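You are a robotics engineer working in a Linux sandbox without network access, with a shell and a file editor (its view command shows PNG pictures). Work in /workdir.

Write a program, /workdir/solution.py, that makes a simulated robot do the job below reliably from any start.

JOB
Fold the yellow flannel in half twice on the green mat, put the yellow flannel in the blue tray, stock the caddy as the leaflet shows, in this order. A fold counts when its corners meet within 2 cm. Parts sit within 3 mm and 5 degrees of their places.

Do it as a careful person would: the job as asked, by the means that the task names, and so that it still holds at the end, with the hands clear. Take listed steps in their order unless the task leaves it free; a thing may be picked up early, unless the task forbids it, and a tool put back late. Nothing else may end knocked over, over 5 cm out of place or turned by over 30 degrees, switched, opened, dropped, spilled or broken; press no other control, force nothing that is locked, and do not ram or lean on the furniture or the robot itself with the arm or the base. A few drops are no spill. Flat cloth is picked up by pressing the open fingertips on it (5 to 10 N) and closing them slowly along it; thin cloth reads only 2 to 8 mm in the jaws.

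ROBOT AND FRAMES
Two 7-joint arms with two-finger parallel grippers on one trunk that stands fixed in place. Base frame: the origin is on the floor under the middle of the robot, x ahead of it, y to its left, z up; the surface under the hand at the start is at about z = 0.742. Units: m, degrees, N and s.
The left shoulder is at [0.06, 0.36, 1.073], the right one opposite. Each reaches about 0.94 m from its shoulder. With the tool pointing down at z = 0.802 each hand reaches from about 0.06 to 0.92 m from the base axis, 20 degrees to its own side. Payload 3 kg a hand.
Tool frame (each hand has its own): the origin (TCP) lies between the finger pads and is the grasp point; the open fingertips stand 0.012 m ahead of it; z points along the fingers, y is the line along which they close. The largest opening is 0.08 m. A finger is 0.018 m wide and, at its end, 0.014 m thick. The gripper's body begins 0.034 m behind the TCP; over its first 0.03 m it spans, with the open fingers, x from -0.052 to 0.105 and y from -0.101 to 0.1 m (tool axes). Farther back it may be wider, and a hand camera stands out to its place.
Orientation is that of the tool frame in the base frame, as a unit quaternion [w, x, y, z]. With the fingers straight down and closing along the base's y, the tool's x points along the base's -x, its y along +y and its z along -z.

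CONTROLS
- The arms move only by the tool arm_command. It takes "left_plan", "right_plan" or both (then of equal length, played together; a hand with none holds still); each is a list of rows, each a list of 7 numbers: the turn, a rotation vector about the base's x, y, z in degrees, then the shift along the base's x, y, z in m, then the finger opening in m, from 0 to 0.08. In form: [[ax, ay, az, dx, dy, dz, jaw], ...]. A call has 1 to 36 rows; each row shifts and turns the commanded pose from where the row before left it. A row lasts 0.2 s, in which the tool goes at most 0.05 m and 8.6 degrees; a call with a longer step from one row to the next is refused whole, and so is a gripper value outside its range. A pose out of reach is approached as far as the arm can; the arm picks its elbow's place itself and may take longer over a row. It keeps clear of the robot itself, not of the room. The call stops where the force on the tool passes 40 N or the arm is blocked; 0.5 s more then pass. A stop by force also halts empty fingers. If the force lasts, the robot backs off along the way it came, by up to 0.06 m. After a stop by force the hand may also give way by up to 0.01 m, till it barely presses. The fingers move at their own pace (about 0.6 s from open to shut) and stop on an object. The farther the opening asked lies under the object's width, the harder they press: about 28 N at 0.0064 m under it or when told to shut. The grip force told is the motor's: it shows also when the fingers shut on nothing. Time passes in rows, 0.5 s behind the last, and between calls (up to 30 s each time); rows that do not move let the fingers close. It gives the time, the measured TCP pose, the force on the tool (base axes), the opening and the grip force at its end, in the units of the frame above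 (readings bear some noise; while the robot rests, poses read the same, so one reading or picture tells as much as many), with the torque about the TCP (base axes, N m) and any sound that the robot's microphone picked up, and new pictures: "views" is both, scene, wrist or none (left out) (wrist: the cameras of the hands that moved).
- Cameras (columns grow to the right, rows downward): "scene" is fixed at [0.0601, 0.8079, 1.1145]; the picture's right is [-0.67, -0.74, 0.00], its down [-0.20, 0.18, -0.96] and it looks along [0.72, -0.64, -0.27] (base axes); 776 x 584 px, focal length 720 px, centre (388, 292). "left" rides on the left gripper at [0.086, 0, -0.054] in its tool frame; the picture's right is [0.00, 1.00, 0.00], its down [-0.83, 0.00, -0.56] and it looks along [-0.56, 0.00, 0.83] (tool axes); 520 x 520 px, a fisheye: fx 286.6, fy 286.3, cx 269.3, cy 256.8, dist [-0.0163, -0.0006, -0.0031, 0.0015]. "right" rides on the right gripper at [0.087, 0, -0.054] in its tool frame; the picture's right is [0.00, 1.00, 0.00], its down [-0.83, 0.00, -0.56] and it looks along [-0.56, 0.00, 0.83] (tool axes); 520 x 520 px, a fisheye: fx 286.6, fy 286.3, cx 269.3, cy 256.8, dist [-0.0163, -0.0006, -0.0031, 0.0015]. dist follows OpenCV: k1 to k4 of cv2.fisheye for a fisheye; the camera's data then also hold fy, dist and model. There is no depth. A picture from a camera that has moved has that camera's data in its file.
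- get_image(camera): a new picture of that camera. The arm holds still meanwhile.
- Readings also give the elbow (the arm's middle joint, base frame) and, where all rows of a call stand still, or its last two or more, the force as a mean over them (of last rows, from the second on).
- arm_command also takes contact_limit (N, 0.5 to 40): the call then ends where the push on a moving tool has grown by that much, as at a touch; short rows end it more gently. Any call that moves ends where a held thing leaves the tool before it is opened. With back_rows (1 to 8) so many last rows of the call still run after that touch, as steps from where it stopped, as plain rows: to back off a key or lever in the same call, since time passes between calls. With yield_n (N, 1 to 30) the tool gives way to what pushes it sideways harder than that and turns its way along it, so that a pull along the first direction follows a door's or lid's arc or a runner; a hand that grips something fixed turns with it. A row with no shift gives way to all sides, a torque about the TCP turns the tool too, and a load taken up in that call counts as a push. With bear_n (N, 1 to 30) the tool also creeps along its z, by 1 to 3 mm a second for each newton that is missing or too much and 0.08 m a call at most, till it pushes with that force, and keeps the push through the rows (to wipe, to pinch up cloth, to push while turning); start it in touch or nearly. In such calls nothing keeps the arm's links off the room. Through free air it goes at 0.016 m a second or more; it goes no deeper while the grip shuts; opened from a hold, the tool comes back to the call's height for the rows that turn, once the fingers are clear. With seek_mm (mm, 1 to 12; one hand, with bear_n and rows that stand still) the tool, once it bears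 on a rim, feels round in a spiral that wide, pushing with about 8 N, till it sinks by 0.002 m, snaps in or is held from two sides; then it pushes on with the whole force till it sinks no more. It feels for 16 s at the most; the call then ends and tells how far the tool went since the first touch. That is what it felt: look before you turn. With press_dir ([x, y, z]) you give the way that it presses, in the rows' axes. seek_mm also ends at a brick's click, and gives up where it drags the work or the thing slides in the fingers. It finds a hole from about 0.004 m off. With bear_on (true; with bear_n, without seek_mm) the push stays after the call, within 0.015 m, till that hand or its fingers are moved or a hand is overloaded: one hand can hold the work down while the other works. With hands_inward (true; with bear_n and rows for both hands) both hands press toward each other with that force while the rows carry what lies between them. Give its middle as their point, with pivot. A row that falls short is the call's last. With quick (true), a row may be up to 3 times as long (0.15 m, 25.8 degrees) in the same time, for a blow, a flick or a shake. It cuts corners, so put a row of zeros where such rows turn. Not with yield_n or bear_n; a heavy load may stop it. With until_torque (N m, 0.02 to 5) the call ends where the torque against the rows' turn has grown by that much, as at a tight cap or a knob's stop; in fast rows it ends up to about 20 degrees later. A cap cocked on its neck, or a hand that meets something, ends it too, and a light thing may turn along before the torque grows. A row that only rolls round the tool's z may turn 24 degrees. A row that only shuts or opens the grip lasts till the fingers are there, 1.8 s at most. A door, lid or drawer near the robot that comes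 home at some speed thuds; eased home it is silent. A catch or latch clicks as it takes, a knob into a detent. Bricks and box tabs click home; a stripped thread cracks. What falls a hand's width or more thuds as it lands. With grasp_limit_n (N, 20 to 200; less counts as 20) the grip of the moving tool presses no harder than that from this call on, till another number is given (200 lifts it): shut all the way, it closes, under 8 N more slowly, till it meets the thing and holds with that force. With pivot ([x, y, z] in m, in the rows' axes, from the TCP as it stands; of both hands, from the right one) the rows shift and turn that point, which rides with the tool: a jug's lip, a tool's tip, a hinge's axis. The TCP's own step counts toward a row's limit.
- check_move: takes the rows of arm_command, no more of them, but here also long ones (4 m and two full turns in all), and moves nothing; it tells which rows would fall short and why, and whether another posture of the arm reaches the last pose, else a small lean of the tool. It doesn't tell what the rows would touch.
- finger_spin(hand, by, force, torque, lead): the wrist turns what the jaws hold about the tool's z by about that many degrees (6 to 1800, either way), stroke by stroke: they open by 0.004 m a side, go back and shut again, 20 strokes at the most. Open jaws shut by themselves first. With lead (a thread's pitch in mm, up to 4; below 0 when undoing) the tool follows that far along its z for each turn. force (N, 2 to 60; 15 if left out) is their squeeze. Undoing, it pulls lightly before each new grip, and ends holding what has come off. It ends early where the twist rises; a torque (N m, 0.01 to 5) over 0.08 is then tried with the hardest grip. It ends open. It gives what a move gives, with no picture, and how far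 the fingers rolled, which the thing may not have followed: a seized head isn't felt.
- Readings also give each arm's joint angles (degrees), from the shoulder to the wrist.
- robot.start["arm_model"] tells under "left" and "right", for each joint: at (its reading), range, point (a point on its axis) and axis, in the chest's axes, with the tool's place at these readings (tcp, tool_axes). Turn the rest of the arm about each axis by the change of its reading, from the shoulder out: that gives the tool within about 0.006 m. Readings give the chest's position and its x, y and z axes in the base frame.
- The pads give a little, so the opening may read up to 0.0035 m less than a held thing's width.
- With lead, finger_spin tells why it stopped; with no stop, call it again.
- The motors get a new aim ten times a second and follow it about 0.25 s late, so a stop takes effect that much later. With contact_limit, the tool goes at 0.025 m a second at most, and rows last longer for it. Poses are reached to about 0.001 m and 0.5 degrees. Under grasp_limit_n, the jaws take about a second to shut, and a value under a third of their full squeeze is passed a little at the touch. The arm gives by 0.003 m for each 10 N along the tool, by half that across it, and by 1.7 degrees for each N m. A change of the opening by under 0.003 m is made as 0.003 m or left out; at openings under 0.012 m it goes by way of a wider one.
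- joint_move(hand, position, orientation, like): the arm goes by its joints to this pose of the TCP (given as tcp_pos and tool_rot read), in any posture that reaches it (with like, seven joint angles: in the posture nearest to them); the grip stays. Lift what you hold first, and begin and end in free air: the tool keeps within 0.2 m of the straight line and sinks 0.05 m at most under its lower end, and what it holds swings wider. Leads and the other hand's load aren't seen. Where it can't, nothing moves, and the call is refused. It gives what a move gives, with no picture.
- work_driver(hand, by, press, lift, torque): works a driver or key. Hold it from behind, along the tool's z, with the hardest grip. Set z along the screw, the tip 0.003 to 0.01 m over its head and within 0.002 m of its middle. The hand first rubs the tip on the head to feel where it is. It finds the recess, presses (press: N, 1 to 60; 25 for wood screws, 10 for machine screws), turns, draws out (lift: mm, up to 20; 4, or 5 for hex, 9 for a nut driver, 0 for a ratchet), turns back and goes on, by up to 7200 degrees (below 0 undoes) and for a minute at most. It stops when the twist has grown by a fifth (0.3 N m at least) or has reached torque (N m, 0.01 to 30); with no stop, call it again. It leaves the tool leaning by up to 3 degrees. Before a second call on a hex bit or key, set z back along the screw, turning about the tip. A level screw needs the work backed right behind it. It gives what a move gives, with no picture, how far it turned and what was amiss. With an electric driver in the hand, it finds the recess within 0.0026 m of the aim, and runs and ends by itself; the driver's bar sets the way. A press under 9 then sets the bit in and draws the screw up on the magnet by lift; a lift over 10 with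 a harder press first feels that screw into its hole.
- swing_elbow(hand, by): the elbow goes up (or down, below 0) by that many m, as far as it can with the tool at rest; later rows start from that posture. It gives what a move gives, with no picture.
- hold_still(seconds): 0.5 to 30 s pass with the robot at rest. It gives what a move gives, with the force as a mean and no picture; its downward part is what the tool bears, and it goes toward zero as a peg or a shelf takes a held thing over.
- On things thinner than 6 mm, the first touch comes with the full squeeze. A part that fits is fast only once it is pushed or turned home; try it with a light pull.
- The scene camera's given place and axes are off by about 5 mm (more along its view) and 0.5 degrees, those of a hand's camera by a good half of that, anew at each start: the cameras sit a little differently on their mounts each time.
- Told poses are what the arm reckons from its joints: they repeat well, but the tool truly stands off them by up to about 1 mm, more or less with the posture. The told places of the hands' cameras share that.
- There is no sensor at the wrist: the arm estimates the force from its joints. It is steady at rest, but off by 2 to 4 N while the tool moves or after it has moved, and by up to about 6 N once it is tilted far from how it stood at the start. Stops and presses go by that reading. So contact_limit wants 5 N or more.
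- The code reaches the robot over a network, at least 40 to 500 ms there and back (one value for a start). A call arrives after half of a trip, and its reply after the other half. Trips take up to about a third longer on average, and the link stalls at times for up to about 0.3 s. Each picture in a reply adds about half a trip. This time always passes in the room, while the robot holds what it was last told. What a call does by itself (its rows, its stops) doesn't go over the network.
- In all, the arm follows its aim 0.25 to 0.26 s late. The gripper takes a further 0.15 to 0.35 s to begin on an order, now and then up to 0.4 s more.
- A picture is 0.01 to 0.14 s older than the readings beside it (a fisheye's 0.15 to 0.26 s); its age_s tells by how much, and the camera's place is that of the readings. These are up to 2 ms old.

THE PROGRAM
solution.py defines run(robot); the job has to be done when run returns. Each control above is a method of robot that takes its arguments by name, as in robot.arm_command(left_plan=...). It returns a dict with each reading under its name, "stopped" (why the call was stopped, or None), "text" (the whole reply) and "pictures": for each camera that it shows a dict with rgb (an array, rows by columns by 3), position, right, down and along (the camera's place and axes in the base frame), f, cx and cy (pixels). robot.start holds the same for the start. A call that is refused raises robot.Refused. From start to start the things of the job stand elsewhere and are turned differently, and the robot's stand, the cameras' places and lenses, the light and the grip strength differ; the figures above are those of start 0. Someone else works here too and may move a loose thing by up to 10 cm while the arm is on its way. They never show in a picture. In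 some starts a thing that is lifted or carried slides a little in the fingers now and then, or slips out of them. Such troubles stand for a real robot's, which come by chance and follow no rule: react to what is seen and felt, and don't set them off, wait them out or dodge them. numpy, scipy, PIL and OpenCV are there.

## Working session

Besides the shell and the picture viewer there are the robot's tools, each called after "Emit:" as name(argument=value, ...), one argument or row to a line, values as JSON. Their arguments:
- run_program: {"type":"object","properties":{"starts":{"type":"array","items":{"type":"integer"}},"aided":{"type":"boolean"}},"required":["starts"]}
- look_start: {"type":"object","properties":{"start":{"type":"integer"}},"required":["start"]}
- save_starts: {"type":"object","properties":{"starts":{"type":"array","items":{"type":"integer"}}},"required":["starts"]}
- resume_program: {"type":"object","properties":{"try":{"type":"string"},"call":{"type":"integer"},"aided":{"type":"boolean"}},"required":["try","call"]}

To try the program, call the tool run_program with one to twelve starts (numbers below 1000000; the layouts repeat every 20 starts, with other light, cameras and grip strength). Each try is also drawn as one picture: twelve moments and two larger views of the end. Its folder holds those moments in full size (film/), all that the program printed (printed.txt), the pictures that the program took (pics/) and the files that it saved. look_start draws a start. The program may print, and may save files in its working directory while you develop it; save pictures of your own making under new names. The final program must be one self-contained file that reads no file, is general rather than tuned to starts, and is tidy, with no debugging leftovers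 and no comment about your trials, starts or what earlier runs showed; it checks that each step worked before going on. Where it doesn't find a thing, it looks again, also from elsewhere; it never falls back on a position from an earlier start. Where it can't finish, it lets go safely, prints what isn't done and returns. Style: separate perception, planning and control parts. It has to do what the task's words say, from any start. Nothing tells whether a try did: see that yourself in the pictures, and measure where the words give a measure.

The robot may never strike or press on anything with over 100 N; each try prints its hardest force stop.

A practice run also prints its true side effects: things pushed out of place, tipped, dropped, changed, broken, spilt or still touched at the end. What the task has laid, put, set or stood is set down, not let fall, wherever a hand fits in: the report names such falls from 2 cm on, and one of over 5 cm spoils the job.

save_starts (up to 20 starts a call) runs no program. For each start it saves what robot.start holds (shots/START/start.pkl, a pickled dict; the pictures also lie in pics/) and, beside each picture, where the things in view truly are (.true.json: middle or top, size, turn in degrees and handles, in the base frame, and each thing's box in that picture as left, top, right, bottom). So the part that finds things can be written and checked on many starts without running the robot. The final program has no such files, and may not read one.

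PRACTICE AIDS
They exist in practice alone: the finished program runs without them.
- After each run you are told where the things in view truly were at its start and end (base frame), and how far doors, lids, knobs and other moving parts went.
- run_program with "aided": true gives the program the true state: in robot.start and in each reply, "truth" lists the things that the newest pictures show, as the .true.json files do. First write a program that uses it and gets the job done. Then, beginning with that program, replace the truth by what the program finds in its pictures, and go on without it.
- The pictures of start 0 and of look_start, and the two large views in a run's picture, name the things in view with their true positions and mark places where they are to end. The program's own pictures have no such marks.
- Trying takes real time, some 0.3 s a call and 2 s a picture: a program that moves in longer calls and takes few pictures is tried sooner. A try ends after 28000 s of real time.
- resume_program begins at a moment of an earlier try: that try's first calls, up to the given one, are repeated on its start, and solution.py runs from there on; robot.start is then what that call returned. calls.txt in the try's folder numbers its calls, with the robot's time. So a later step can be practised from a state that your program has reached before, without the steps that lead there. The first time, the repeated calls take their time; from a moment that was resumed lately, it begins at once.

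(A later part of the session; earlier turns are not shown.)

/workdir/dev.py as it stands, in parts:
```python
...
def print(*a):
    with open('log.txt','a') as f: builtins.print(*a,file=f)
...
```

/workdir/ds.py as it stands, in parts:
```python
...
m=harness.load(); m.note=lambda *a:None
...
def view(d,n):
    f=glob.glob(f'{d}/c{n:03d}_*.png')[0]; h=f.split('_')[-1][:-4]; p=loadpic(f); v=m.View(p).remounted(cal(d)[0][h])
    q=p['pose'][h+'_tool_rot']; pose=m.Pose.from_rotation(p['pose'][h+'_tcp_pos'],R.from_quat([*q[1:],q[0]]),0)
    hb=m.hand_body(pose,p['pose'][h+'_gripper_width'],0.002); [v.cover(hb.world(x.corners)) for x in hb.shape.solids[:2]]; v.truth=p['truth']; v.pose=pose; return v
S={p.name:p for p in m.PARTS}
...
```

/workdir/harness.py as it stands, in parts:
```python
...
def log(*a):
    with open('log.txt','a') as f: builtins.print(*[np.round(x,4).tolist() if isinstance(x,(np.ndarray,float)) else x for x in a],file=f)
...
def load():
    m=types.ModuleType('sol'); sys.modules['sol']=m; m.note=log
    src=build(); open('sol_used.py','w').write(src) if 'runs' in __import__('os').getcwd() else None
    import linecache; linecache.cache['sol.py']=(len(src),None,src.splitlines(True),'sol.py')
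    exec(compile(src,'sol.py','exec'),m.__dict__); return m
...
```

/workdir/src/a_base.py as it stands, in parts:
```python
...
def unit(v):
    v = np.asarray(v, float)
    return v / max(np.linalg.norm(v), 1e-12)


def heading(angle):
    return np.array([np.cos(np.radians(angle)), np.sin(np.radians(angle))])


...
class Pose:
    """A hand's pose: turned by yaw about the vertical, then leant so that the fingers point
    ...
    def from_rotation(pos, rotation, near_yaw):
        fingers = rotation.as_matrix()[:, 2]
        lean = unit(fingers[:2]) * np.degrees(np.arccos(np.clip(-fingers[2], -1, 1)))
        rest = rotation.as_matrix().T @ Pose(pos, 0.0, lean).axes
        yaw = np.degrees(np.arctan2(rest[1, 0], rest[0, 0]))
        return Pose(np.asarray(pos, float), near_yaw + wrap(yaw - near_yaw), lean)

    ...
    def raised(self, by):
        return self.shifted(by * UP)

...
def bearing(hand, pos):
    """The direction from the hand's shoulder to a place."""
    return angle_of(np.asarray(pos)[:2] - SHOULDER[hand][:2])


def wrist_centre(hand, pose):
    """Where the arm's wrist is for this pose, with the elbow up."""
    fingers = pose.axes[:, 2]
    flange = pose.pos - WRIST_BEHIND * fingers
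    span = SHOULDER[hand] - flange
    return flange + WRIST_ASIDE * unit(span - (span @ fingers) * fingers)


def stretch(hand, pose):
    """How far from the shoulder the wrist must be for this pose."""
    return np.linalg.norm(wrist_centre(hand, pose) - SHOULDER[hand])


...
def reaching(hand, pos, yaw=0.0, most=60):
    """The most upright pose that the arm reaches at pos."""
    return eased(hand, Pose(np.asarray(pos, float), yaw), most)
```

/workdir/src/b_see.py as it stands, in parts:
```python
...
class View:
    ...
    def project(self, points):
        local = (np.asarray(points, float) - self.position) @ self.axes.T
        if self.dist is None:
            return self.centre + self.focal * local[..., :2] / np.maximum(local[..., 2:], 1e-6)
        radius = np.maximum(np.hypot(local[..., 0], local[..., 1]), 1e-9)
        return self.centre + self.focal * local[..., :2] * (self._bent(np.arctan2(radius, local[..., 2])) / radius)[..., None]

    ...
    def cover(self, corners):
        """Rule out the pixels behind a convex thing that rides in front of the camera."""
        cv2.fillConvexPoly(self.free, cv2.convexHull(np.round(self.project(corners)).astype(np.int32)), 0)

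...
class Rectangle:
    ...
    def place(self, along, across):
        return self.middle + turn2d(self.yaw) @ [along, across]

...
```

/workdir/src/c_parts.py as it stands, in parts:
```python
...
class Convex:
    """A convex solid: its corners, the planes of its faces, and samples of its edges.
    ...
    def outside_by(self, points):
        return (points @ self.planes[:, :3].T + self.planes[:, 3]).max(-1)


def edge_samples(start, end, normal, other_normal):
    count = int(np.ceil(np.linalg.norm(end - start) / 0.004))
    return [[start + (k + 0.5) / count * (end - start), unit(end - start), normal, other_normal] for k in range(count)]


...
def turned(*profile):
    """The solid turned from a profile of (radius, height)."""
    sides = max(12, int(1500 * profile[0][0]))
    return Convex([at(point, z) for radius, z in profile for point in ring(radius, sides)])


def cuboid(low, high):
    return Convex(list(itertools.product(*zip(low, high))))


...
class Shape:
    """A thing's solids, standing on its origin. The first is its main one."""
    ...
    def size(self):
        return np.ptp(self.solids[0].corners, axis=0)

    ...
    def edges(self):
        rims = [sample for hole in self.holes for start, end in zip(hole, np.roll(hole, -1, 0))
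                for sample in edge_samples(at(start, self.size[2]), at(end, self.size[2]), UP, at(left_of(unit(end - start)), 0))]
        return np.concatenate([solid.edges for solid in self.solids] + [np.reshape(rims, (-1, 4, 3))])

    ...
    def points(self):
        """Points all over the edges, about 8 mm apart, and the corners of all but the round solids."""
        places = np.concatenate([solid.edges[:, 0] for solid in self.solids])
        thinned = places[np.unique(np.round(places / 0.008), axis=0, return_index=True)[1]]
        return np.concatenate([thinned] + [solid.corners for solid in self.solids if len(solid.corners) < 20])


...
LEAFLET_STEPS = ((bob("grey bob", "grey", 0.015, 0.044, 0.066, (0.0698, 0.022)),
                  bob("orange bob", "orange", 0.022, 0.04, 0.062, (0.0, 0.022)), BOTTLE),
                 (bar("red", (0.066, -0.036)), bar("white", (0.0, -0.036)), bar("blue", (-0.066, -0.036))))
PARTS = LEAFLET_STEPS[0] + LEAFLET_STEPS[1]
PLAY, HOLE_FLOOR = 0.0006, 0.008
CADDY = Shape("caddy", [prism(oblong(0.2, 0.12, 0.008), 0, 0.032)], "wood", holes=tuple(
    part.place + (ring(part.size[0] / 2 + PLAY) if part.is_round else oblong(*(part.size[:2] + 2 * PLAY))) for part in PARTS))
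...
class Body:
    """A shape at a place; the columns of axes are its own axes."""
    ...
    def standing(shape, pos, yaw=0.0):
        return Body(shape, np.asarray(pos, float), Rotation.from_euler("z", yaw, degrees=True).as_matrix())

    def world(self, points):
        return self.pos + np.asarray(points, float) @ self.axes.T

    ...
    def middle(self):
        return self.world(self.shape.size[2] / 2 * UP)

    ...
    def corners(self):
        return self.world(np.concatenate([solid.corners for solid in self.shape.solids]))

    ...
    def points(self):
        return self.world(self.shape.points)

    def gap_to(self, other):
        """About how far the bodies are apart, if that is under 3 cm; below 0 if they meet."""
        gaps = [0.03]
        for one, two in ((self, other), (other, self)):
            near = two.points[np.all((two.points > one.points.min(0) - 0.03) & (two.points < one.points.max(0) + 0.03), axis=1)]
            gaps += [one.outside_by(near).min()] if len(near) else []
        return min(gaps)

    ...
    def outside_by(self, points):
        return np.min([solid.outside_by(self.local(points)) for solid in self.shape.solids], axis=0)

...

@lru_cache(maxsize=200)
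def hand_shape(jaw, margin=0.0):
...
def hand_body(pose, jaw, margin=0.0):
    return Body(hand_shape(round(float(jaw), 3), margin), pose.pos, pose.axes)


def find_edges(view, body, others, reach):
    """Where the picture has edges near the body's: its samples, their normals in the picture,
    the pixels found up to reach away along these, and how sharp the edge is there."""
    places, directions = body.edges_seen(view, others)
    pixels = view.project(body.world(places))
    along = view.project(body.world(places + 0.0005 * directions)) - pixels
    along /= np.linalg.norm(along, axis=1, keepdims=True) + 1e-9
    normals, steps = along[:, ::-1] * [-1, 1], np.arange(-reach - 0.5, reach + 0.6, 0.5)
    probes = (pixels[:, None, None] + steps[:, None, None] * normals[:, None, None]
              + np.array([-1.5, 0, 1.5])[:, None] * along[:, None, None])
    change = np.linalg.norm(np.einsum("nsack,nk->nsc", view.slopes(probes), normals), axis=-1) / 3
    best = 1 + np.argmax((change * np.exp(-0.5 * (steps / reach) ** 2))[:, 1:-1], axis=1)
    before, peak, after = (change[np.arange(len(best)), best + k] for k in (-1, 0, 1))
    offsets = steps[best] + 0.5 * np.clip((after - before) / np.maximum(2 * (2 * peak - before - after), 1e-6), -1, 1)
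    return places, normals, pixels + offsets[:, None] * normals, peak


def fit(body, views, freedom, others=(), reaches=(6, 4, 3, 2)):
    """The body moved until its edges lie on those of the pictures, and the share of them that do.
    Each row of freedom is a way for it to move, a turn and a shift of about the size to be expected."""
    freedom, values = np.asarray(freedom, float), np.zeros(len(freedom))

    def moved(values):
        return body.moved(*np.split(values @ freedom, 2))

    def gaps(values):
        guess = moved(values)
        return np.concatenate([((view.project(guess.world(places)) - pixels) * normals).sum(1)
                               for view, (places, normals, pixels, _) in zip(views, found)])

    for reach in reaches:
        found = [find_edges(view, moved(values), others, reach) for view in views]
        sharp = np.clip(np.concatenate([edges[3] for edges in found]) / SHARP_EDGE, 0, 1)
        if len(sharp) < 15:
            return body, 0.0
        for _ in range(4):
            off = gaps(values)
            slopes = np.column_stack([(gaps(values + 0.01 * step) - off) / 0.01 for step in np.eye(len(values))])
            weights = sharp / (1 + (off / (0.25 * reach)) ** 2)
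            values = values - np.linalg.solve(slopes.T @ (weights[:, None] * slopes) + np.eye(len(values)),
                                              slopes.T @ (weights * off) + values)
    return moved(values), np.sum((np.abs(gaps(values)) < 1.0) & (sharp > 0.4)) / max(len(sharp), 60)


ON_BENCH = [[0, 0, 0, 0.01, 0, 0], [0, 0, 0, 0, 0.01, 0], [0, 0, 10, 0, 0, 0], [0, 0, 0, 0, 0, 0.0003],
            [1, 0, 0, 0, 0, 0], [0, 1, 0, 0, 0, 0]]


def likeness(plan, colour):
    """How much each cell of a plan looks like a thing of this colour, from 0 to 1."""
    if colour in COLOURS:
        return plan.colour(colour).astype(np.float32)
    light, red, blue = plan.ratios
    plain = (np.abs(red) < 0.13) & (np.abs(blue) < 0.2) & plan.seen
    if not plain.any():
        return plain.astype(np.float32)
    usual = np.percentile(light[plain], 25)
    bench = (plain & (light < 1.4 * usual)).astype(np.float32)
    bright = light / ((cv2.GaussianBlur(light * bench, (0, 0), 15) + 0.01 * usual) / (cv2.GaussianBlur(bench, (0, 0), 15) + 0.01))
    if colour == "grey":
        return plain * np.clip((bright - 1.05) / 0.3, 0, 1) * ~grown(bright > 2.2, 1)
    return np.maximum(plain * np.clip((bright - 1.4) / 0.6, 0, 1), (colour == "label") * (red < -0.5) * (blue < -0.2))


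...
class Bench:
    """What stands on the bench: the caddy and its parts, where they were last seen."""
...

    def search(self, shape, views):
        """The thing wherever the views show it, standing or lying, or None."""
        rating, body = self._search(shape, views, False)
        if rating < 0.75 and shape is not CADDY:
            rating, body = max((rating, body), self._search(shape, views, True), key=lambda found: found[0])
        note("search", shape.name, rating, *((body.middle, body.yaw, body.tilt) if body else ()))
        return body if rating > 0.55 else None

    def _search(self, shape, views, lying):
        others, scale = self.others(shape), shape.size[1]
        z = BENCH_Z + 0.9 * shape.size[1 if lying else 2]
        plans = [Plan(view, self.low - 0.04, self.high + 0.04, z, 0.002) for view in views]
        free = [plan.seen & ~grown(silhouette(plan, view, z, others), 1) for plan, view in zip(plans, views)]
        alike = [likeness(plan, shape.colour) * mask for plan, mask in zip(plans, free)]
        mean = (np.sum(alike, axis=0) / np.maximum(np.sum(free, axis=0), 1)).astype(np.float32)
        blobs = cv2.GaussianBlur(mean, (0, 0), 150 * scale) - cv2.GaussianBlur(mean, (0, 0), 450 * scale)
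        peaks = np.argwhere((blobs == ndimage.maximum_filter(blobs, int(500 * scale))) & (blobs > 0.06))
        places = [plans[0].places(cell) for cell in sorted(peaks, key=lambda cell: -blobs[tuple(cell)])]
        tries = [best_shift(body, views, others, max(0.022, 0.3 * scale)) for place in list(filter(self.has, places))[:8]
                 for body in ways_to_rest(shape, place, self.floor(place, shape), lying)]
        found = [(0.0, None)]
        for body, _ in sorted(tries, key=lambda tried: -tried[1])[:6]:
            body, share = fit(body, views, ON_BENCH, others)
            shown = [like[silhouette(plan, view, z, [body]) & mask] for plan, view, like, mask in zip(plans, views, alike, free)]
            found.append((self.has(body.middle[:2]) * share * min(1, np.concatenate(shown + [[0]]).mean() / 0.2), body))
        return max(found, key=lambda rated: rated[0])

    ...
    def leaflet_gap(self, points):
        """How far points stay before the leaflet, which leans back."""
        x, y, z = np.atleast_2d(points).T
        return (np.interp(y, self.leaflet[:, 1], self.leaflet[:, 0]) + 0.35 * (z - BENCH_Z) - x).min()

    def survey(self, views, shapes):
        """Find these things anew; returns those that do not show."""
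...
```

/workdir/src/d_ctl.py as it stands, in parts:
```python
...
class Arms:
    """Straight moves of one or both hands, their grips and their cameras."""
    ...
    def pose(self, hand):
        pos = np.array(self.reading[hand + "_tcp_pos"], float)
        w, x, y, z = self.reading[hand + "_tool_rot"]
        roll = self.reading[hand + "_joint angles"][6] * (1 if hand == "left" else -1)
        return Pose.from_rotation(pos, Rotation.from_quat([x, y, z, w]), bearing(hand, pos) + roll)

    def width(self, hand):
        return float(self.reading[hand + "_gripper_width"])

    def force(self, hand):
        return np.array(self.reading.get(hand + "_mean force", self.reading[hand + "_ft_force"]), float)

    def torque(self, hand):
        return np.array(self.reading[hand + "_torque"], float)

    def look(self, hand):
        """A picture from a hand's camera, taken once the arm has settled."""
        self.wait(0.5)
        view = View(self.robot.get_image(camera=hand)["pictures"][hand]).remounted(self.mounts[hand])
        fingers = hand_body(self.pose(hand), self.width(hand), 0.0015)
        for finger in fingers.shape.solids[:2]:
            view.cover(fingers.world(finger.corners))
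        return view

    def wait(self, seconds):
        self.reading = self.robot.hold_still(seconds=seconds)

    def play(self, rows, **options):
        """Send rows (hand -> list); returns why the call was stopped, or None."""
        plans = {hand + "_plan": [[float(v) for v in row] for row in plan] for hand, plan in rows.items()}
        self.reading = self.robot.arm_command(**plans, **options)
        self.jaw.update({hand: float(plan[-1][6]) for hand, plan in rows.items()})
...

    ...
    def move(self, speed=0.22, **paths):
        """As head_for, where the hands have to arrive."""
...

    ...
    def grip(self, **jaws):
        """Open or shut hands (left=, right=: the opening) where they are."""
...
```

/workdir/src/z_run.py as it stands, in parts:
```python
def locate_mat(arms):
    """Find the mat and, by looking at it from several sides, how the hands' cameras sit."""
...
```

```bash
cd /workdir; for s in 14 0 9; do echo == $s; grep -v '^\[' runs/058_start$s/log.txt | grep -v search | cut -c1-150 | grep -v "T large\|T compound"; grep "contact_limit\|grip t" runs/058_start$s/log.txt | cut -c1-220; done
```

```text
== 14
missing []
plan bottle 0.0784 0 340 320 -11.3782 -34.6503
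close 0.8231 [-0.3395, 0.7145, 0.2416] [0.6801, 0.2173, 0.7403]
held0 0.6833 [-0.2971, 1.2255, -1.6497] 3.1347
  T polish bottle [0.679, 0.219, 0.783] 109.0 1 [0.74, 0.827]
held 0.6833 [-0.7716, 0.9977, -0.1781] 1.8912 [0.7558, 0.2576, 0.7822]
caddy 0.9006 [-0.069, 0.8553, 0.4231] 8.4521 0.5805
  T polishing caddy [0.826, 0.248, 0.756] 9.0 0 [0.74, 0.772]
  T polish bottle [0.754, 0.259, 0.825] 132.0 2 [0.781, 0.869]
off [-0.0897, 1.287, -28.4601]
held 0.6833 [-0.8364, 0.634, -0.1952] 1.897 [0.7554, 0.2584, 0.782]
caddy 0.905 [0.0838, 0.6367, 0.3938] 8.4444 0.641
  T polishing caddy [0.826, 0.248, 0.756] 9.0 0 [0.74, 0.772]
  T polish bottle [0.753, 0.259, 0.825] 132.0 2 [0.781, 0.868]
off [0.4688, 0.3616, -28.2533]
went 29.0 bottom 0.753
  T polishing caddy [0.826, 0.248, 0.756] 9.0 0 [0.74, 0.772]
  T polish bottle [0.754, 0.259, 0.795] 132.0 0 [0.752, 0.838]
plan red bar 1.9653 25 0 180 8.7185 -70.4538
close 0.9531 [0.7738, 0.3984, 0.1219] [0.6747, 0.1426, 0.7402]
held0 0.5 [-2.2191, 1.8508, -0.3014] 2.0427
held 0.3667 [-2.7, 0.0564, 0.6834] 1.2691 [0.9007, 0.2218, 0.7824]
caddy 0.7795 [-0.4834, 1.2772, -1.1229] 8.7388 0.4346
  T polishing caddy [0.826, 0.248, 0.756] 9.0 0 [0.74, 0.772]
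off [-2.376, 0.3347, -29.0417]
held 0.3667 [-2.9473, 0.2264, 0.2506] 1.0272 [0.8984, 0.2216, 0.7823]
caddy 0.7629 [-0.4816, 1.1626, -0.8032] 8.8213 0.4268
  T polishing caddy [0.826, 0.248, 0.756] 9.0 0 [0.74, 0.772]
off [-0.0606, 0.557, -28.5862]
went 29.4 bottom 0.7529
  T polishing caddy [0.826, 0.248, 0.756] 9.0 0 [0.74, 0.772]
plan grey bob 1.4475 25 330 350 -21.3252 -9.3336
close 0.6161 [0.3666, 0.1282, -0.1407] [0.6713, 0.3916, 0.7397]
held0 0.8 [-1.2098, 1.8271, 0.0171] 1.0142
  T small felt bob [0.669, 0.393, 0.773] 149.0 1 [0.74, 0.806]
held 0.8667 [-1.1468, 2.2589, 0.017] 0.5439 [0.8951, 0.2788, 0.7818]
caddy 0.7885 [-0.7985, 1.6549, -0.5182] 8.5128 0.6798
  T polishing caddy [0.826, 0.248, 0.756] 9.0 0 [0.74, 0.772]
  T small felt bob [0.892, 0.279, 0.815] 137.0 1 [0.781, 0.848]
off [-2.0665, 1.5598, -28.1308]
held 0.9077 [-0.7739, 2.2165, -0.2472] 0.7494 [0.8927, 0.2802, 0.7816]
caddy 0.8106 [-0.9916, 1.7805, -0.6057] 8.4942 0.7227
  T polishing caddy [0.826, 0.248, 0.756] 9.0 0 [0.74, 0.772]
  T small felt bob [0.89, 0.28, 0.814] 137.0 1 [0.781, 0.848]
off [0.1481, 0.2308, -27.9613]
went 29.4 bottom 0.7522
  T polishing caddy [0.825, 0.248, 0.756] 9.0 0 [0.74, 0.772]
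  T small felt bob [0.89, 0.28, 0.785] 137.0 0 [0.752, 0.818]
[29] grip t=49.6 r=2   l:[0.6808, 0.2177, 0.7962] F[0.7, -0.2, 0.9] w0.0354 g34.6
[38]  t=61.0 r=4 {'contact_limit': 7} STOP stopped in row 9 (left hand): the force on the tool changed by as much as was asked; the c l:[0.7554, 0.2595, 0.8087] F[2.2, -0.6, 1.1] w0.0354 g34.6
[41] grip t=63.8 r=2   l:[0.7554, 0.2595, 0.8087] F[2.4, -0.7, 1.1] w0.0435 g0.0
[49] grip t=74.6 r=2   l:[0.6745, 0.1421, 0.7859] F[0.8, 1.1, 1.6] w0.0218 g35.0
[58]  t=88.0 r=6 {'contact_limit': 7} STOP stopped in row 10 (left hand): the force on the tool changed by as much as was asked; the  l:[0.8967, 0.2217, 0.7976] F[0.5, -0.1, 0.8] w0.0218 g35.6
[61] grip t=90.8 r=2   l:[0.8969, 0.2218, 0.7978] F[-0.4, 1.8, 1.1] w0.0296 g0.0
[69] grip t=102.5 r=2   l:[0.6715, 0.392, 0.7781] F[-0.7, 0.8, 1.5] w0.0289 g35.4
[78]  t=115.2 r=4 {'contact_limit': 7} STOP stopped in row 9 (left hand): the force on the tool changed by as much as was asked; the c l:[0.8918, 0.2796, 0.79] F[1.0, 0.6, 2.3] w0.0289 g35.6
[81] grip t=118.3 r=2   l:[0.8918, 0.2797, 0.79] F[0.9, 0.8, 1.7] w0.0381 g0.0
== 0
missing []
plan bottle 0.2663 5 250 350 -20.1718 -6.4873
close 0.7879 [-0.6319, 0.3725, 0.1857] [0.6743, 0.3033, 0.7403]
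held0 0.9355 [-1.2085, -0.4363, -0.624] 3.6101
  T polish bottle [0.674, 0.305, 0.783] -44.0 0 [0.74, 0.826]
held 0.8889 [-1.3873, 0.0028, -0.6546] 3.507 [0.8273, 0.1368, 0.7842]
caddy 0.8576 [0.4811, 2.038, 1.1325] 90.0006 1.1573
  T polishing caddy [0.847, 0.21, 0.758] 90.0 1 [0.74, 0.775]
  T polish bottle [0.826, 0.139, 0.826] -57.0 1 [0.782, 0.87]
off [-0.2946, 2.2315, -27.4276]
held 0.8871 [-1.6541, -0.1379, -0.5136] 3.7226 [0.827, 0.1386, 0.7837]
caddy 0.8429 [0.4538, 1.8753, 0.9158] 89.993 1.1721
  T polishing caddy [0.847, 0.21, 0.758] 90.0 1 [0.74, 0.775]
  T polish bottle [0.826, 0.141, 0.826] -57.0 1 [0.782, 0.869]
off [-0.0377, 0.2098, -27.0954]
went 28.0 bottom 0.7557
  T polishing caddy [0.847, 0.21, 0.758] 90.0 1 [0.74, 0.775]
  T polish bottle [0.825, 0.141, 0.798] -57.0 1 [0.754, 0.841]
plan red bar 0.9862 15 270 270 -0.0502 -34.2082
close 0.9403 [0.2976, -0.0941, 0.1952] [0.6328, 0.3845, 0.7403]
held0 0.5167 [-1.4684, 0.2047, 0.1621] 0.4775
held 0.55 [-0.5176, -0.2507, 0.1686] 1.3748 [0.8846, 0.2723, 0.7816]
caddy 0.925 [-0.6668, 2.6147, 0.8047] 89.8759 1.345
  T polishing caddy [0.847, 0.21, 0.758] 90.0 1 [0.74, 0.775]
off [-0.728, 2.9543, -27.2304]
held 0.5333 [-0.9135, -0.4719, 0.1329] 1.4469 [0.8842, 0.2751, 0.781]
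caddy 0.9536 [-0.5679, 2.3844, 0.8863] 89.8975 1.3386
  T polishing caddy [0.847, 0.21, 0.758] 90.0 1 [0.74, 0.775]
off [-0.2275, -0.043, -26.563]
went 28.2 bottom 0.7528
  T polishing caddy [0.847, 0.21, 0.758] 91.0 1 [0.74, 0.775]
plan grey bob 0.4154 0 260 10 -10.215 10.6199
close 0.7876 [-0.7272, 0.1469, -0.0889] [0.7026, 0.4457, 0.7399]
held0 0.7097 [-2.5997, -0.106, 1.6124] 1.7802
  T small felt bob [0.702, 0.447, 0.773] -116.0 0 [0.74, 0.806]
held 0.6885 [-1.5432, -0.0861, 0.9758] 1.738 [0.8279, 0.2761, 0.7798]
caddy 0.9226 [-0.7875, 2.2397, 0.6938] 90.0833 1.5756
  T polishing caddy [0.847, 0.21, 0.758] 91.0 1 [0.74, 0.775]
  T small felt bob [0.826, 0.278, 0.814] -131.0 1 [0.78, 0.847]
off [-2.2633, 2.7488, -26.6411]
held 0.5902 [-1.1499, -0.3189, -0.2589] 1.526 [0.8258, 0.2788, 0.7808]
caddy 0.9186 [-0.57, 2.076, 0.6607] 90.0342 1.6232
  T polishing caddy [0.847, 0.21, 0.758] 91.0 1 [0.74, 0.775]
  T small felt bob [0.825, 0.281, 0.814] -131.0 1 [0.78, 0.847]
off [0.1431, -0.0518, -27.674]
went 28.1 bottom 0.7527
  T polishing caddy [0.847, 0.21, 0.758] 91.0 1 [0.74, 0.775]
  T small felt bob [0.824, 0.281, 0.785] -131.0 1 [0.752, 0.819]
[29] grip t=48.5 r=2   l:[0.6737, 0.3033, 0.7963] F[-1.3, 1.6, -0.1] w0.0356 g27.8
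[38]  t=61.6 r=4 {'contact_limit': 7} STOP stopped in row 10 (left hand): the force on the tool changed by as much as was asked; the  l:[0.8258, 0.1408, 0.811] F[0.3, 1.7, -0.2] w0.0356 g28.0
[41] grip t=64.7 r=2   l:[0.8255, 0.1406, 0.8104] F[0.0, 1.1, -1.3] w0.0436 g0.2
[49] grip t=76.3 r=3   l:[0.6333, 0.3843, 0.7856] F[0.4, 1.7, -0.8] w0.0357 g28.4
[58]  t=90.0 r=6 {'contact_limit': 7} STOP stopped in row 10 (left hand): the force on the tool changed by as much as was asked; the  l:[0.8839, 0.2767, 0.798] F[-0.2, 0.8, -1.3] w0.0357 g27.9
[61] grip t=93.0 r=2   l:[0.8839, 0.2768, 0.798] F[-0.2, 0.8, -2.0] w0.0438 g0.1
[69] grip t=106.0 r=2   l:[0.7018, 0.4455, 0.7781] F[0.3, 2.1, -2.2] w0.0289 g27.9
[78]  t=119.1 r=4 {'contact_limit': 7} STOP stopped in row 9 (left hand): the force on the tool changed by as much as was asked; the c l:[0.8243, 0.2799, 0.7906] F[0.3, 1.4, -1.9] w0.0289 g27.7
[81] grip t=122.5 r=2   l:[0.8244, 0.2799, 0.7906] F[0.3, 1.4, -1.9] w0.038 g0.1
== 9
missing []
plan bottle 0.9676 25 220 10 -3.1156 12.3783
close 0.4923 [-0.607, 0.7714, 0.0086] [0.6984, 0.1509, 0.7402]
held0 0.747 [-1.9145, 0.8757, 0.907] 0.9364
  T polish bottle [0.698, 0.15, 0.783] -174.0 0 [0.74, 0.826]
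held 0.7952 [-1.4807, 0.93, 0.7748] 0.968 [0.9044, 0.2459, 0.7808]
caddy 0.8333 [-0.3605, 0.9922, -0.2933] 136.9469 0.7029
  T polishing caddy [0.865, 0.307, 0.756] 137.0 0 [0.74, 0.772]
  T polish bottle [0.903, 0.244, 0.824] 170.0 1 [0.781, 0.867]
off [-2.9836, -0.2642, -26.6228]
held 0.7831 [-1.5816, 0.9539, 0.6465] 0.8284 [0.9012, 0.2459, 0.7807]
caddy 0.8467 [-0.2472, 1.2717, -0.3188] 136.899 0.6388
  T polishing caddy [0.865, 0.307, 0.756] 137.0 0 [0.74, 0.772]
  T polish bottle [0.899, 0.244, 0.824] 170.0 1 [0.781, 0.867]
off [0.2566, 0.0578, -26.5785]
went 28.7 bottom 0.752
  T polishing caddy [0.864, 0.308, 0.756] 137.0 0 [0.74, 0.772]
  T polish bottle [0.899, 0.244, 0.795] 170.0 0 [0.752, 0.838]
plan red bar 0.4233 5 180 180 -43.1001 -49.8069
close 1.0 [-0.6218, 0.7362, 0.2174] [0.6919, 0.266, 0.7404]
held0 0.5667 [-0.5715, 0.64, -0.5451] 0.7129
held 0.55 [-0.6321, 0.8601, 0.0675] 0.775 [0.8433, 0.3792, 0.7827]
caddy 0.9452 [-2.178, 0.5706, -0.2033] 136.4298 0.0909
  T polishing caddy [0.864, 0.308, 0.756] 137.0 0 [0.74, 0.772]
off [-2.5346, 1.3428, -28.7356]
held 0.5667 [-0.8507, 0.6732, 0.5305] 0.7802 [0.8409, 0.3807, 0.7827]
caddy 0.9213 [-2.2829, 0.7461, -0.4323] 136.3929 0.1266
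  T polishing caddy [0.864, 0.308, 0.756] 137.0 0 [0.74, 0.772]
off [-0.1509, 0.023, -28.7972]
went 30.3 bottom 0.7524
  T polishing caddy [0.864, 0.308, 0.756] 137.0 0 [0.74, 0.772]
plan grey bob 0.4138 0 230 0 6.9145 0.2823
close 0.7699 [0.0558, 0.306, -0.0486] [0.5922, 0.2718, 0.74]
held0 0.7656 [-2.5292, 1.3081, 1.1653] 1.6265
  T small felt bob [0.592, 0.271, 0.773] -1.0 0 [0.74, 0.806]
held 0.7846 [-1.9843, 1.2949, 0.9083] 1.8341 [0.8026, 0.3414, 0.7807]
caddy 0.9234 [-1.6285, 0.5611, 0.0877] 136.6258 0.3445
  T polishing caddy [0.864, 0.308, 0.756] 137.0 0 [0.74, 0.772]
  T small felt bob [0.801, 0.339, 0.815] 6.0 1 [0.781, 0.848]
off [-4.1917, -0.4357, -26.8214]
held 0.7692 [-1.9999, 1.3829, 1.0807] 1.7932 [0.7987, 0.3413, 0.7801]
caddy 0.9206 [-1.4031, 0.7488, -0.2902] 136.6674 0.3484
  T polishing caddy [0.864, 0.308, 0.756] 137.0 0 [0.74, 0.772]
  T small felt bob [0.797, 0.339, 0.814] 6.0 1 [0.781, 0.848]
off [-0.095, -0.2927, -26.5107]
went 29.0 bottom 0.7511
  T polishing caddy [0.863, 0.308, 0.756] 137.0 0 [0.74, 0.772]
  T small felt bob [0.797, 0.34, 0.785] 6.0 0 [0.752, 0.818]
[29] grip t=49.1 r=2   l:[0.6976, 0.1512, 0.7971] F[-0.6, -1.6, 1.9] w0.0354 g22.8
[38]  t=61.8 r=6 {'contact_limit': 7} STOP stopped in row 11 (left hand): the force on the tool changed by as much as was asked; the  l:[0.8991, 0.244, 0.8088] F[0.6, 0.7, 1.0] w0.0354 g23.2
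[41] grip t=64.7 r=1   l:[0.8986, 0.244, 0.8088] F[-0.2, 0.7, 0.5] w0.0433 g0.1
[49] grip t=75.5 r=3   l:[0.6914, 0.2667, 0.7848] F[-0.9, 1.1, 0.6] w0.0218 g23.3
[58]  t=88.0 r=5 {'contact_limit': 7} STOP stopped in row 10 (left hand): the force on the tool changed by as much as was asked; the  l:[0.8397, 0.3799, 0.7972] F[-0.2, 1.5, 1.2] w0.0218 g23.4
[61] grip t=91.0 r=2   l:[0.8394, 0.3805, 0.797] F[-0.4, 0.8, 1.4] w0.0298 g0.1
[69] grip t=103.8 r=2   l:[0.5917, 0.2723, 0.7782] F[-1.1, 0.9, 0.4] w0.029 g22.9
[78]  t=116.8 r=4 {'contact_limit': 7} STOP stopped in row 10 (left hand): the force on the tool changed by as much as was asked; the  l:[0.7964, 0.34, 0.7903] F[-0.2, 0.6, 1.6] w0.029 g23.1
[81] grip t=120.2 r=2   l:[0.7964, 0.34, 0.7903] F[-0.1, 0.6, 1.5] w0.038 g0.0
```

```bash
cd /workdir; python3 - <<'E'
s=open('/workdir/src/c_parts.py').read()
s=s.replace("PLAY, HOLE_FLOOR = 0.0006, 0.008","PLAY, HOLE_FLOOR = 0.0006, 0.012")
a=s.index("@lru_cache(maxsize=200)"); b=s.index("def find_edges(")
s=s[:a]+'''PALM = Shape("palm, with its box, its camera and the flange", [
    Convex([(x * thick, way * y, z) for x in (-1, 1) for way in (-1, 1)
            for thick, y, z in ((0.02, 0.101, -0.034), (0.021, 0.101, -0.1), (0.031, 0.04, -0.05), (0.031, 0.04, -0.11))]),
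    cuboid((-0.053, -0.018, -0.085), (0, 0.018, -0.043)), cuboid((0.075, -0.018, -0.09), (0.113, 0.018, -0.044)),
    cuboid((0, -0.018, -0.11), (0.09, 0.018, -0.062)), turned((0.046, -0.2), (0.046, -0.098))])


@lru_cache(maxsize=200)
def fingers_at(jaw, margin=0.0):
    """The two fingers in the tool frame."""
    profile = [(-margin, TIP_AHEAD + margin), (0.0145 + margin, TIP_AHEAD + margin), (0.0145 + margin, -0.008),
               (0.028 + margin, -0.024), (0.028 + margin, -0.04), (-margin, -0.04)]
    return Shape("fingers", [Convex([(x * (FINGER_HALF_WIDTH + margin), way * (jaw / 2 + y), z) for x in (-1, 1) for y, z in profile])
                             for way in (-1, 1)])


'''+s[b:]
s=s.replace("count = int(np.ceil(np.linalg.norm(end - start) / 0.004))","count = int(np.ceil(np.linalg.norm(end - start) / 0.003))")
a=s.index("def fit("); b=s.index("ON_BENCH = ")
s=s[:a]+'''def fit(body, views, freedom, others=(), reaches=(6, 4, 3, 2)):
    """The body moved until its edges lie on those of the pictures, and the share of them that do.
    Each row of freedom is a way for it to move, a turn and a shift of about the size to be expected."""
    freedom, values = np.asarray(freedom, float), np.zeros(len(freedom))
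    grains = [max(1.0, 0.0006 * view.focal[0] / np.linalg.norm(body.middle - view.position)) for view in views]

    def moved(values):
        return body.moved(*np.split(values @ freedom, 2))

    def gaps(values):
        guess = moved(values)
        return np.concatenate([((view.project(guess.world(places)) - pixels) * normals).sum(1) / grain
                               for view, grain, (places, normals, pixels, _) in zip(views, grains, found)])

    for reach in reaches:
        found = [find_edges(view, moved(values), others, round(reach * grain)) for view, grain in zip(views, grains)]
        sharp = np.clip(np.concatenate([edges[3] for edges in found]) / SHARP_EDGE, 0, 1)
        if len(sharp) < 15:
            return body, 0.0
        for _ in range(4):
            off = gaps(values)
            slopes = np.column_stack([(gaps(values + 0.01 * step) - off) / 0.01 for step in np.eye(len(values))])
            weights = sharp / (1 + (off / (0.25 * reach)) ** 2) * min(1, 80 / len(sharp))
            values = values - np.linalg.solve(slopes.T @ (weights[:, None] * slopes) + np.eye(len(values)),
                                              slopes.T @ (weights * off) + values)
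    return moved(values), np.sum((np.abs(gaps(values)) < 1.0) & (sharp > 0.4)) / max(len(sharp), 50)


def leeway(turns, shifts, axes=np.eye(3)):
    """A freedom for fit: turns about three axes and shifts along them."""
    return np.block([[np.diag(turns) @ axes.T, np.zeros((3, 3))], [np.zeros((3, 3)), np.diag(shifts) @ axes.T]])


'''+s[s.index("def likeness("):]
s=s.replace("fit(body, views, ON_BENCH, others)","fit(body, views, self.leeway(body), others)")
s=s.replace('''    def search(self, shape, views):''','''    def leeway(self, body):
        """How a thing may sit off from where it is thought to rest; on the mat's edge it may lean."""
        if body.shape is CADDY:
            return leeway((0.7, 0.7, 5), (0.01, 0.01, 0.001))
        lean = 3 if abs(self.mat.outside_by(body.middle[:2])) < 0.025 else 0
        return leeway((lean, lean, 0 if body.shape.is_round and body.tilt < 45 else 10), (0.01, 0.01, 0.0004))

    def search(self, shape, views):''')
open('/workdir/src/c_parts.py','w').write(s)
s=open('/workdir/src/d_ctl.py').read()
s=s.replace('''        fingers = hand_body(self.pose(hand), self.width(hand), 0.0015)
        for finger in fingers.shape.solids[:2]:
            view.cover(fingers.world(finger.corners))
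''','''        pose = self.pose(hand)
        for finger in fingers_at(round(self.width(hand), 3), 0.0015).solids:
            view.cover(pose.pos + finger.corners @ pose.axes.T)
''')
open('/workdir/src/d_ctl.py','w').write(s)
s=open('/workdir/ds.py').read()
s=s.replace("hb=m.hand_body(pose,p['pose'][h+'_gripper_width'],0.002); [v.cover(hb.world(x.corners)) for x in hb.shape.solids[:2]];","[v.cover(pose.pos+x.corners@pose.axes.T) for x in m.fingers_at(round(p['pose'][h+'_gripper_width'],3),0.0015).solids];")
open('/workdir/ds.py','w').write(s)
E
cat > src/f_caddy.py <<'E'
# ======================================================================================
# Planning: moving the caddy's parts
# ======================================================================================

ROLL_MIDDLE, ROLL_RANGE = {"left": -45.0, "right": 45.0}, 150.0     # the wrist's turn from the shoulder's bearing
GRIP_HEIGHT = {"bottle": 0.056, "orange bob": 0.037, "grey bob": 0.04, "bar": 0.048}
TILTS = sorted(range(-65, 66, 5), key=abs)
OPEN_BY, RELEASE_BY = 0.014, 0.008      # how much wider than a part the fingers stand before and after holding it


def seated(part, caddy):
    """The part in its place in the caddy."""
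    return Body(part, caddy.world(at(part.place, HOLE_FLOOR)), caddy.axes)


def twins(body):
    """The poses that look the same as this one, being turned about its own axis."""
    return [body.moved(turn * body.axes[:, 2], 0) for turn in range(0, 360, 10 if body.shape.is_round else 180)]


def tool_pose(hand, pos, axes):
    return Pose.from_rotation(pos, Rotation.from_matrix(axes), bearing(hand, pos) + ROLL_MIDDLE[hand])


def room_for(bench, hand, pose, jaw, obstacles, touched=None):
    """How far the hand and the wrist behind it stay from the bench, the leaflet and these bodies, up to 3 cm.
    The fingers may come close to the touched shape."""
    palm, fingers = Body(PALM, pose.pos, pose.axes), Body(fingers_at(round(jaw, 3)), pose.pos, pose.axes)
    wrist = wrist_centre(hand, pose)
    arm = unit(SHOULDER[hand] - wrist)
    balls = wrist + np.array([[0, 0], [0, 0.06], [0, -0.06], [0.06, 0.05], [0.06, -0.05], [0.13, 0]]) @ [
        arm, unit(np.cross(arm, pose.axes[:, 2]))]
    gaps = [palm.points[:, 2].min() - MAT_Z, balls[:, 2].min() - 0.055 - MAT_Z,
            bench.leaflet_gap(palm.points), bench.leaflet_gap(fingers.points)]
    for other in obstacles:
        gaps += [palm.gap_to(other), spatial.distance.cdist(balls, other.points).min() - 0.055]
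        gaps += [fingers.gap_to(other)] if other.shape is not touched else []
    return min(gaps)


def awkwardness(bench, hand, pose, jaw, obstacles, touched=None):
    """A cost for working in this pose; infinite where the arm does not reach it or has no room."""
    reach, roll = stretch(hand, pose), pose.yaw - bearing(hand, pose.pos)
    if reach > FULL_STRETCH - 0.003 or abs(roll - ROLL_MIDDLE[hand]) > ROLL_RANGE or np.linalg.norm(pose.lean) > 66:
        return np.inf
    room = room_for(bench, hand, pose, jaw, obstacles, touched)
    if room < 0.003:
        return np.inf
    return np.linalg.norm(pose.lean) / 60 + abs(roll) / 400 + 60 * max(0.014 - room, 0) + 40 * max(reach - 0.69, 0)


@dataclass(frozen=True, eq=False)
class Grip:
    """A hand on a body, and the body's width between the fingers."""
    hand: str
    pose: Pose
    body: Body
    width: float

    def taking_to(self, goal):
        """The same grip when the body stands as goal does."""
        turn = goal.axes @ self.body.axes.T
        return replace(self, pose=tool_pose(self.hand, goal.pos + turn @ (self.pose.pos - self.body.pos), turn @ self.pose.axes), body=goal)

    def with_hand_at(self, pose):
        """The same grip when the hand has moved."""
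        turn = pose.axes @ self.pose.axes.T
        return replace(self, pose=pose, body=Body(self.body.shape, pose.pos + turn @ (self.body.pos - self.pose.pos), turn @ self.body.axes))

    def cost(self, bench, open_by, obstacles, touched=None):
        return awkwardness(bench, self.hand, self.pose, self.width + open_by, obstacles, touched)


def grips_on(hand, body, tilt):
    """The grips near a part's top whose fingers close level, tipped about that line by tilt from the part's axis."""
    height, lowest = GRIP_HEIGHT.get(body.shape.name, GRIP_HEIGHT["bar"]), body.corners[:, 2].min() + 0.018
    ends = [body] if body.shape.is_round or body.tilt < 45 else [body, body.moved(180 * body.axes[:, 0], 0)]
    for end, turn in itertools.product(ends, range(0, 360, 10 if body.shape.is_round else 90)):
        pos, axes = end.world(height * UP), end.axes @ Pose(UP, turn, tilt * heading(turn)).axes
        if abs(axes[2, 1]) < 0.13 and axes[2, 2] < -0.4:
            yield Grip(hand, tool_pose(hand, at(pos, max(pos[2], lowest)), axes), end, body.shape.size[0 if turn % 180 == 90 else 1])


def transfers(bench, body, goals, hands=HANDS, touched=None):
    """Ways to take a part to one of the goals, as the grips that pick it up and set it down; the easiest first."""
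    others, found = bench.others(body.shape), []
    for hand, tilt in itertools.product(hands, TILTS):
        if found and body.tilt < 45 and abs(tilt) / 30 > min(way[0] for way in found) + 0.3:
            continue
        picks = sorted(((grip.cost(bench, OPEN_BY, others), grip) for grip in grips_on(hand, body, tilt)), key=lambda pick: pick[0])
        for cost, pick in picks[:1] if body.shape.is_round and body.tilt < 45 else picks:
            if cost < np.inf:
                places = [pick.taking_to(goal) for goal in goals]
                found.append(min(((cost + place.cost(bench, RELEASE_BY, others, touched), pick, place) for place in places),
                                 key=lambda way: way[0]))
    return [way for way in sorted(found, key=lambda way: way[0]) if way[0] < np.inf]


def easiest_seating(bench, part, caddy, obstacles):
    """The cost of the easiest grip with which a part can be put in the caddy, and that grip."""
    best = (np.inf, None)
    for tilt, hand in itertools.product(TILTS, HANDS):
        if abs(tilt) / 60 < best[0]:
            best = min([best] + [(grip.cost(bench, RELEASE_BY, obstacles, CADDY), grip) for grip in grips_on(hand, seated(part, caddy), tilt)],
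                       key=lambda rated: rated[0])
    return best
E
cat > t_q.py <<'E'
from ds import *
import json,time
for s in range(20):
    T=[]
    for f in glob.glob(f'shots/{s}/**/*.true.json',recursive=True):
        t=json.load(open(f)); T+=t if isinstance(t,list) else t.get('things',t)
    c=[t for t in T if t['name']=='polishing caddy'][0]
    c0=m.Body.standing(m.CADDY,[*c['centre'][:2],0.74],c['yaw'])
    B=m.Bench(m.Rectangle(np.array([0.758,0]),m.MAT_SIZE,0)); B.leaflet=np.array([[0.97,-1],[0.97,1]]); line=f'{s:2d} {c["yaw"]:5.0f}'
    for d in (0,0.04):
        caddy=c0.moved([0,0,0],m.at(-d*m.heading(m.bearing('left',c0.pos)),0))
        obs=[caddy]; out=[]; t0=time.time()
        for p in m.PARTS:
            cost,g=m.easiest_seating(B,p,caddy,obs); b=m.seated(p,caddy)
            out.append('------' if g is None else f"{cost:.1f}/{np.linalg.norm(g.pose.lean):2.0f}"); obs.append(b)
        line+=' | '+' '.join(out)+f' {time.time()-t0:.0f}s'
        if '--' not in line and max(float(o[:3]) for o in out)<0.8: break
    print(line)
E
time OMP_NUM_THREADS=1 python3 t_q.py
```

```text
 0    90 | 0.0/ 0 0.2/ 5 0.2/10 0.3/20 1.5/15 ------ 1s | 0.0/ 0 0.1/ 0 0.1/ 0 0.1/ 5 0.8/10 0.9/15 0s
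 1  -123 | 0.1/ 5 0.4/15 0.6/30 0.1/ 0 0.7/ 0 0.9/10 1s | 0.0/ 0 0.1/ 0 0.3/15 0.1/ 0 0.7/ 0 0.7/ 0 0s
 2    87 | 0.0/ 0 0.1/ 0 0.1/ 5 0.3/20 1.3/15 ------ 0s | 0.0/ 0 0.1/ 0 0.1/ 0 0.1/ 5 0.7/ 5 0.8/10 0s
 3    16 | ------ 0.4/20 0.0/ 0 ------ ------ 1.3/15 1s | 0.6/35 0.2/10 0.0/ 0 2.2/45 1.0/20 0.8/ 0 1s
 4    39 | 0.4/25 0.1/ 5 0.0/ 0 ------ 1.5/25 0.9/ 5 1s | 0.2/10 0.0/ 0 0.0/ 0 1.0/25 0.9/10 0.7/ 0 0s
 5  -121 | 0.2/10 0.7/20 0.5/25 0.0/ 0 0.6/ 0 0.7/ 5 1s
 6   -61 | 0.8/30 0.4/20 0.3/15 0.2/10 0.8/ 0 0.7/ 0 1s | 0.3/15 0.2/ 5 0.1/ 0 0.1/ 0 0.7/ 0 0.7/ 0 1s
 7   -77 | 0.3/20 0.2/10 0.1/ 0 0.1/ 0 0.7/ 0 0.7/ 0 1s
 8   -69 | 0.3/20 0.2/ 5 0.0/ 0 0.2/ 5 0.7/ 0 0.7/ 0 1s
 9   137 | 0.0/ 0 0.2/10 0.5/25 0.2/ 5 1.4/20 ------ 1s | 0.0/ 0 0.0/ 0 0.2/10 0.1/ 0 0.8/ 5 ------ 0s
10   110 | 0.0/ 0 0.0/ 0 0.0/ 0 0.0/ 0 0.8/ 5 1.0/15 0s | 0.0/ 0 0.0/ 0 0.0/ 0 0.0/ 0 0.7/ 0 0.7/ 0 0s
11   141 | 0.0/ 0 0.1/ 5 0.4/25 0.1/ 0 1.0/20 ------ 0s | 0.0/ 0 0.0/ 0 0.2/10 0.1/ 0 0.7/ 0 ------ 0s
12    73 | 0.4/25 0.3/15 0.1/ 5 ------ ------ 1.7/15 1s | 0.2/10 0.0/ 0 0.0/ 0 1.1/30 1.2/15 0.8/10 0s
13  -168 | 0.0/ 0 0.4/15 2.4/45 0.2/ 0 0.9/15 ------ 1s | 0.0/ 0 0.1/ 5 0.6/30 0.2/ 0 0.5/ 0 ------ 1s
14     9 | 0.4/20 0.0/ 0 0.0/ 0 0.9/25 0.7/ 5 0.8/ 0 1s | 0.2/10 0.0/ 0 0.0/ 0 0.5/15 0.6/ 0 0.8/ 0 0s
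15    38 | 0.2/10 0.0/ 0 0.0/ 0 1.1/25 0.9/10 0.7/ 0 0s | 0.0/ 0 0.0/ 0 0.0/ 0 0.4/15 0.6/ 0 0.7/ 0 0s
16  -105 | 0.2/10 0.5/20 0.4/20 0.0/ 0 0.6/ 0 0.7/ 0 1s
17   -90 | 0.3/15 0.4/15 0.3/15 0.0/ 0 0.6/ 0 0.6/ 0 1s
18  -158 | 0.0/ 0 0.2/10 0.7/30 0.2/ 0 0.6/ 0 ------ 1s | 0.0/ 0 0.0/ 0 0.3/15 0.2/ 0 0.6/ 0 1.6/15 0s
19   152 | 0.0/ 0 0.1/ 0 0.4/25 0.1/ 0 0.8/10 ------ 0s | 0.0/ 0 0.0/ 0 0.2/10 0.1/ 0 0.6/ 0 ------ 0s
real	0m18.410s
user	0m17.364s
sys	0m0.180s
```

```bash
cd /workdir; cat >> src/f_caddy.py <<'E'


def caddy_grips(hand, caddy):
    """Grips on the wood between the large hole and its neighbours, with a fingertip in each."""
    webs = (((0.0, -0.0115), 0.0257, 0), ((-0.0371, 0.022), 0.0328, 90), ((0.0387, 0.022), 0.0363, 90))
    for (place, width, across), flip, tilt in itertools.product(webs, (0, 180), range(-45, 46, 5)):
        own = Pose(at(place, CADDY.size[2] + 0.001), across + flip, tilt * heading(across + flip))
        yield Grip(hand, tool_pose(hand, caddy.world(own.pos), caddy.axes @ own.axes), caddy, width)
E
cat > solution.py <<'E'
import sys; sys.path.insert(0,'/workdir')
import harness, numpy as np
from harness import log
def tr(p,names=('polish','bob','bar')):
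    for t in p.last.get('truth') or []:
        if any(n in t['name'] for n in names): log('  T',t['name'],t['centre'],t['yaw'],t['tilt'],t['foot_top_z'])
def f(m,p):
    A=m.Arms(p); mat,_=m.locate_mat(A); B=m.Bench(mat); V=[]
    for pl in ((0.60,mat.middle[1]+0.40,1.06),(0.68,mat.middle[1]+0.30,1.0)):
        A.move(left=m.reaching('left',pl)); V.append(A.look('left'))
    log('missing',B.survey(V,(m.CADDY,)+m.PARTS))
    c=B.bodies[m.CADDY]; obs=list(B.bodies.values()); others=B.others(m.CADDY)
    G=sorted([(g.cost(B,0.007,obs,m.CADDY),k,g) for k,g in enumerate(m.caddy_grips('left',c))]); log([(round(x[0],2),x[1]) for x in G[:5]])
    _,k,g=G[0]; up=lambda q,z=0.93: q.raised(z-q.pos[2])
    A.jaw['left']=g.width+0.007
    A.move(left=[up(A.pose('left')),up(g.pose),g.pose.raised(0.04)]); v=A.look('left')
    c,q=m.fit(c,[v],B.leeway(c),others); log(q,c.pos,c.yaw); g=g.taking_to(c)
    A.move(left=g.pose.raised(0.016),speed=0.05); A.play({'left':[[0,0,0,0,0,-0.004,A.jaw['left']]]*4},contact_limit=8); A.grip(left=0); A.look('left')
    A.move(left=A.pose('left').raised(0.005),speed=0.03); A.wait(0.6); log('F',A.force('left'),A.torque('left')); A.look('left'); tr(p,('caddy',))
    best=None
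    for d in (0.09,0.075,0.06,0.04):
      for a in range(90,271,15):
        for t in (-35,0,35):
          path=[c.moved([0,0,t*s],m.at(s*d*m.heading(a),0.005)) for s in (0.33,0.66,1)]
          if min(b.gap_to(o) for b in path for o in others)>0.008 and min(B.leaflet_gap(b.points) for b in path)>0.005:
            g2=g.taking_to(path[-1]); cost=g2.cost(B,0.007,others)-0.01*abs(t)
            if cost<9 and (best is None or cost<best[0]): best=(cost,d,a,t,g2)
      if best: break
    log('best',best[:4]); A.move(left=best[4].pose,speed=0.05); A.look('left'); tr(p,('caddy',))
    A.play({'left':[[0,0,0,0,0,-0.003,0]]*3},contact_limit=7); A.grip(left=g.width+0.007); A.move(left=A.pose('left').raised(0.08),speed=0.1); A.look('left'); tr(p,('caddy',)); log(best[4].body.pos,best[4].body.yaw)
def run(robot): harness.run(robot,f)
E
```

```text
(no output)
```

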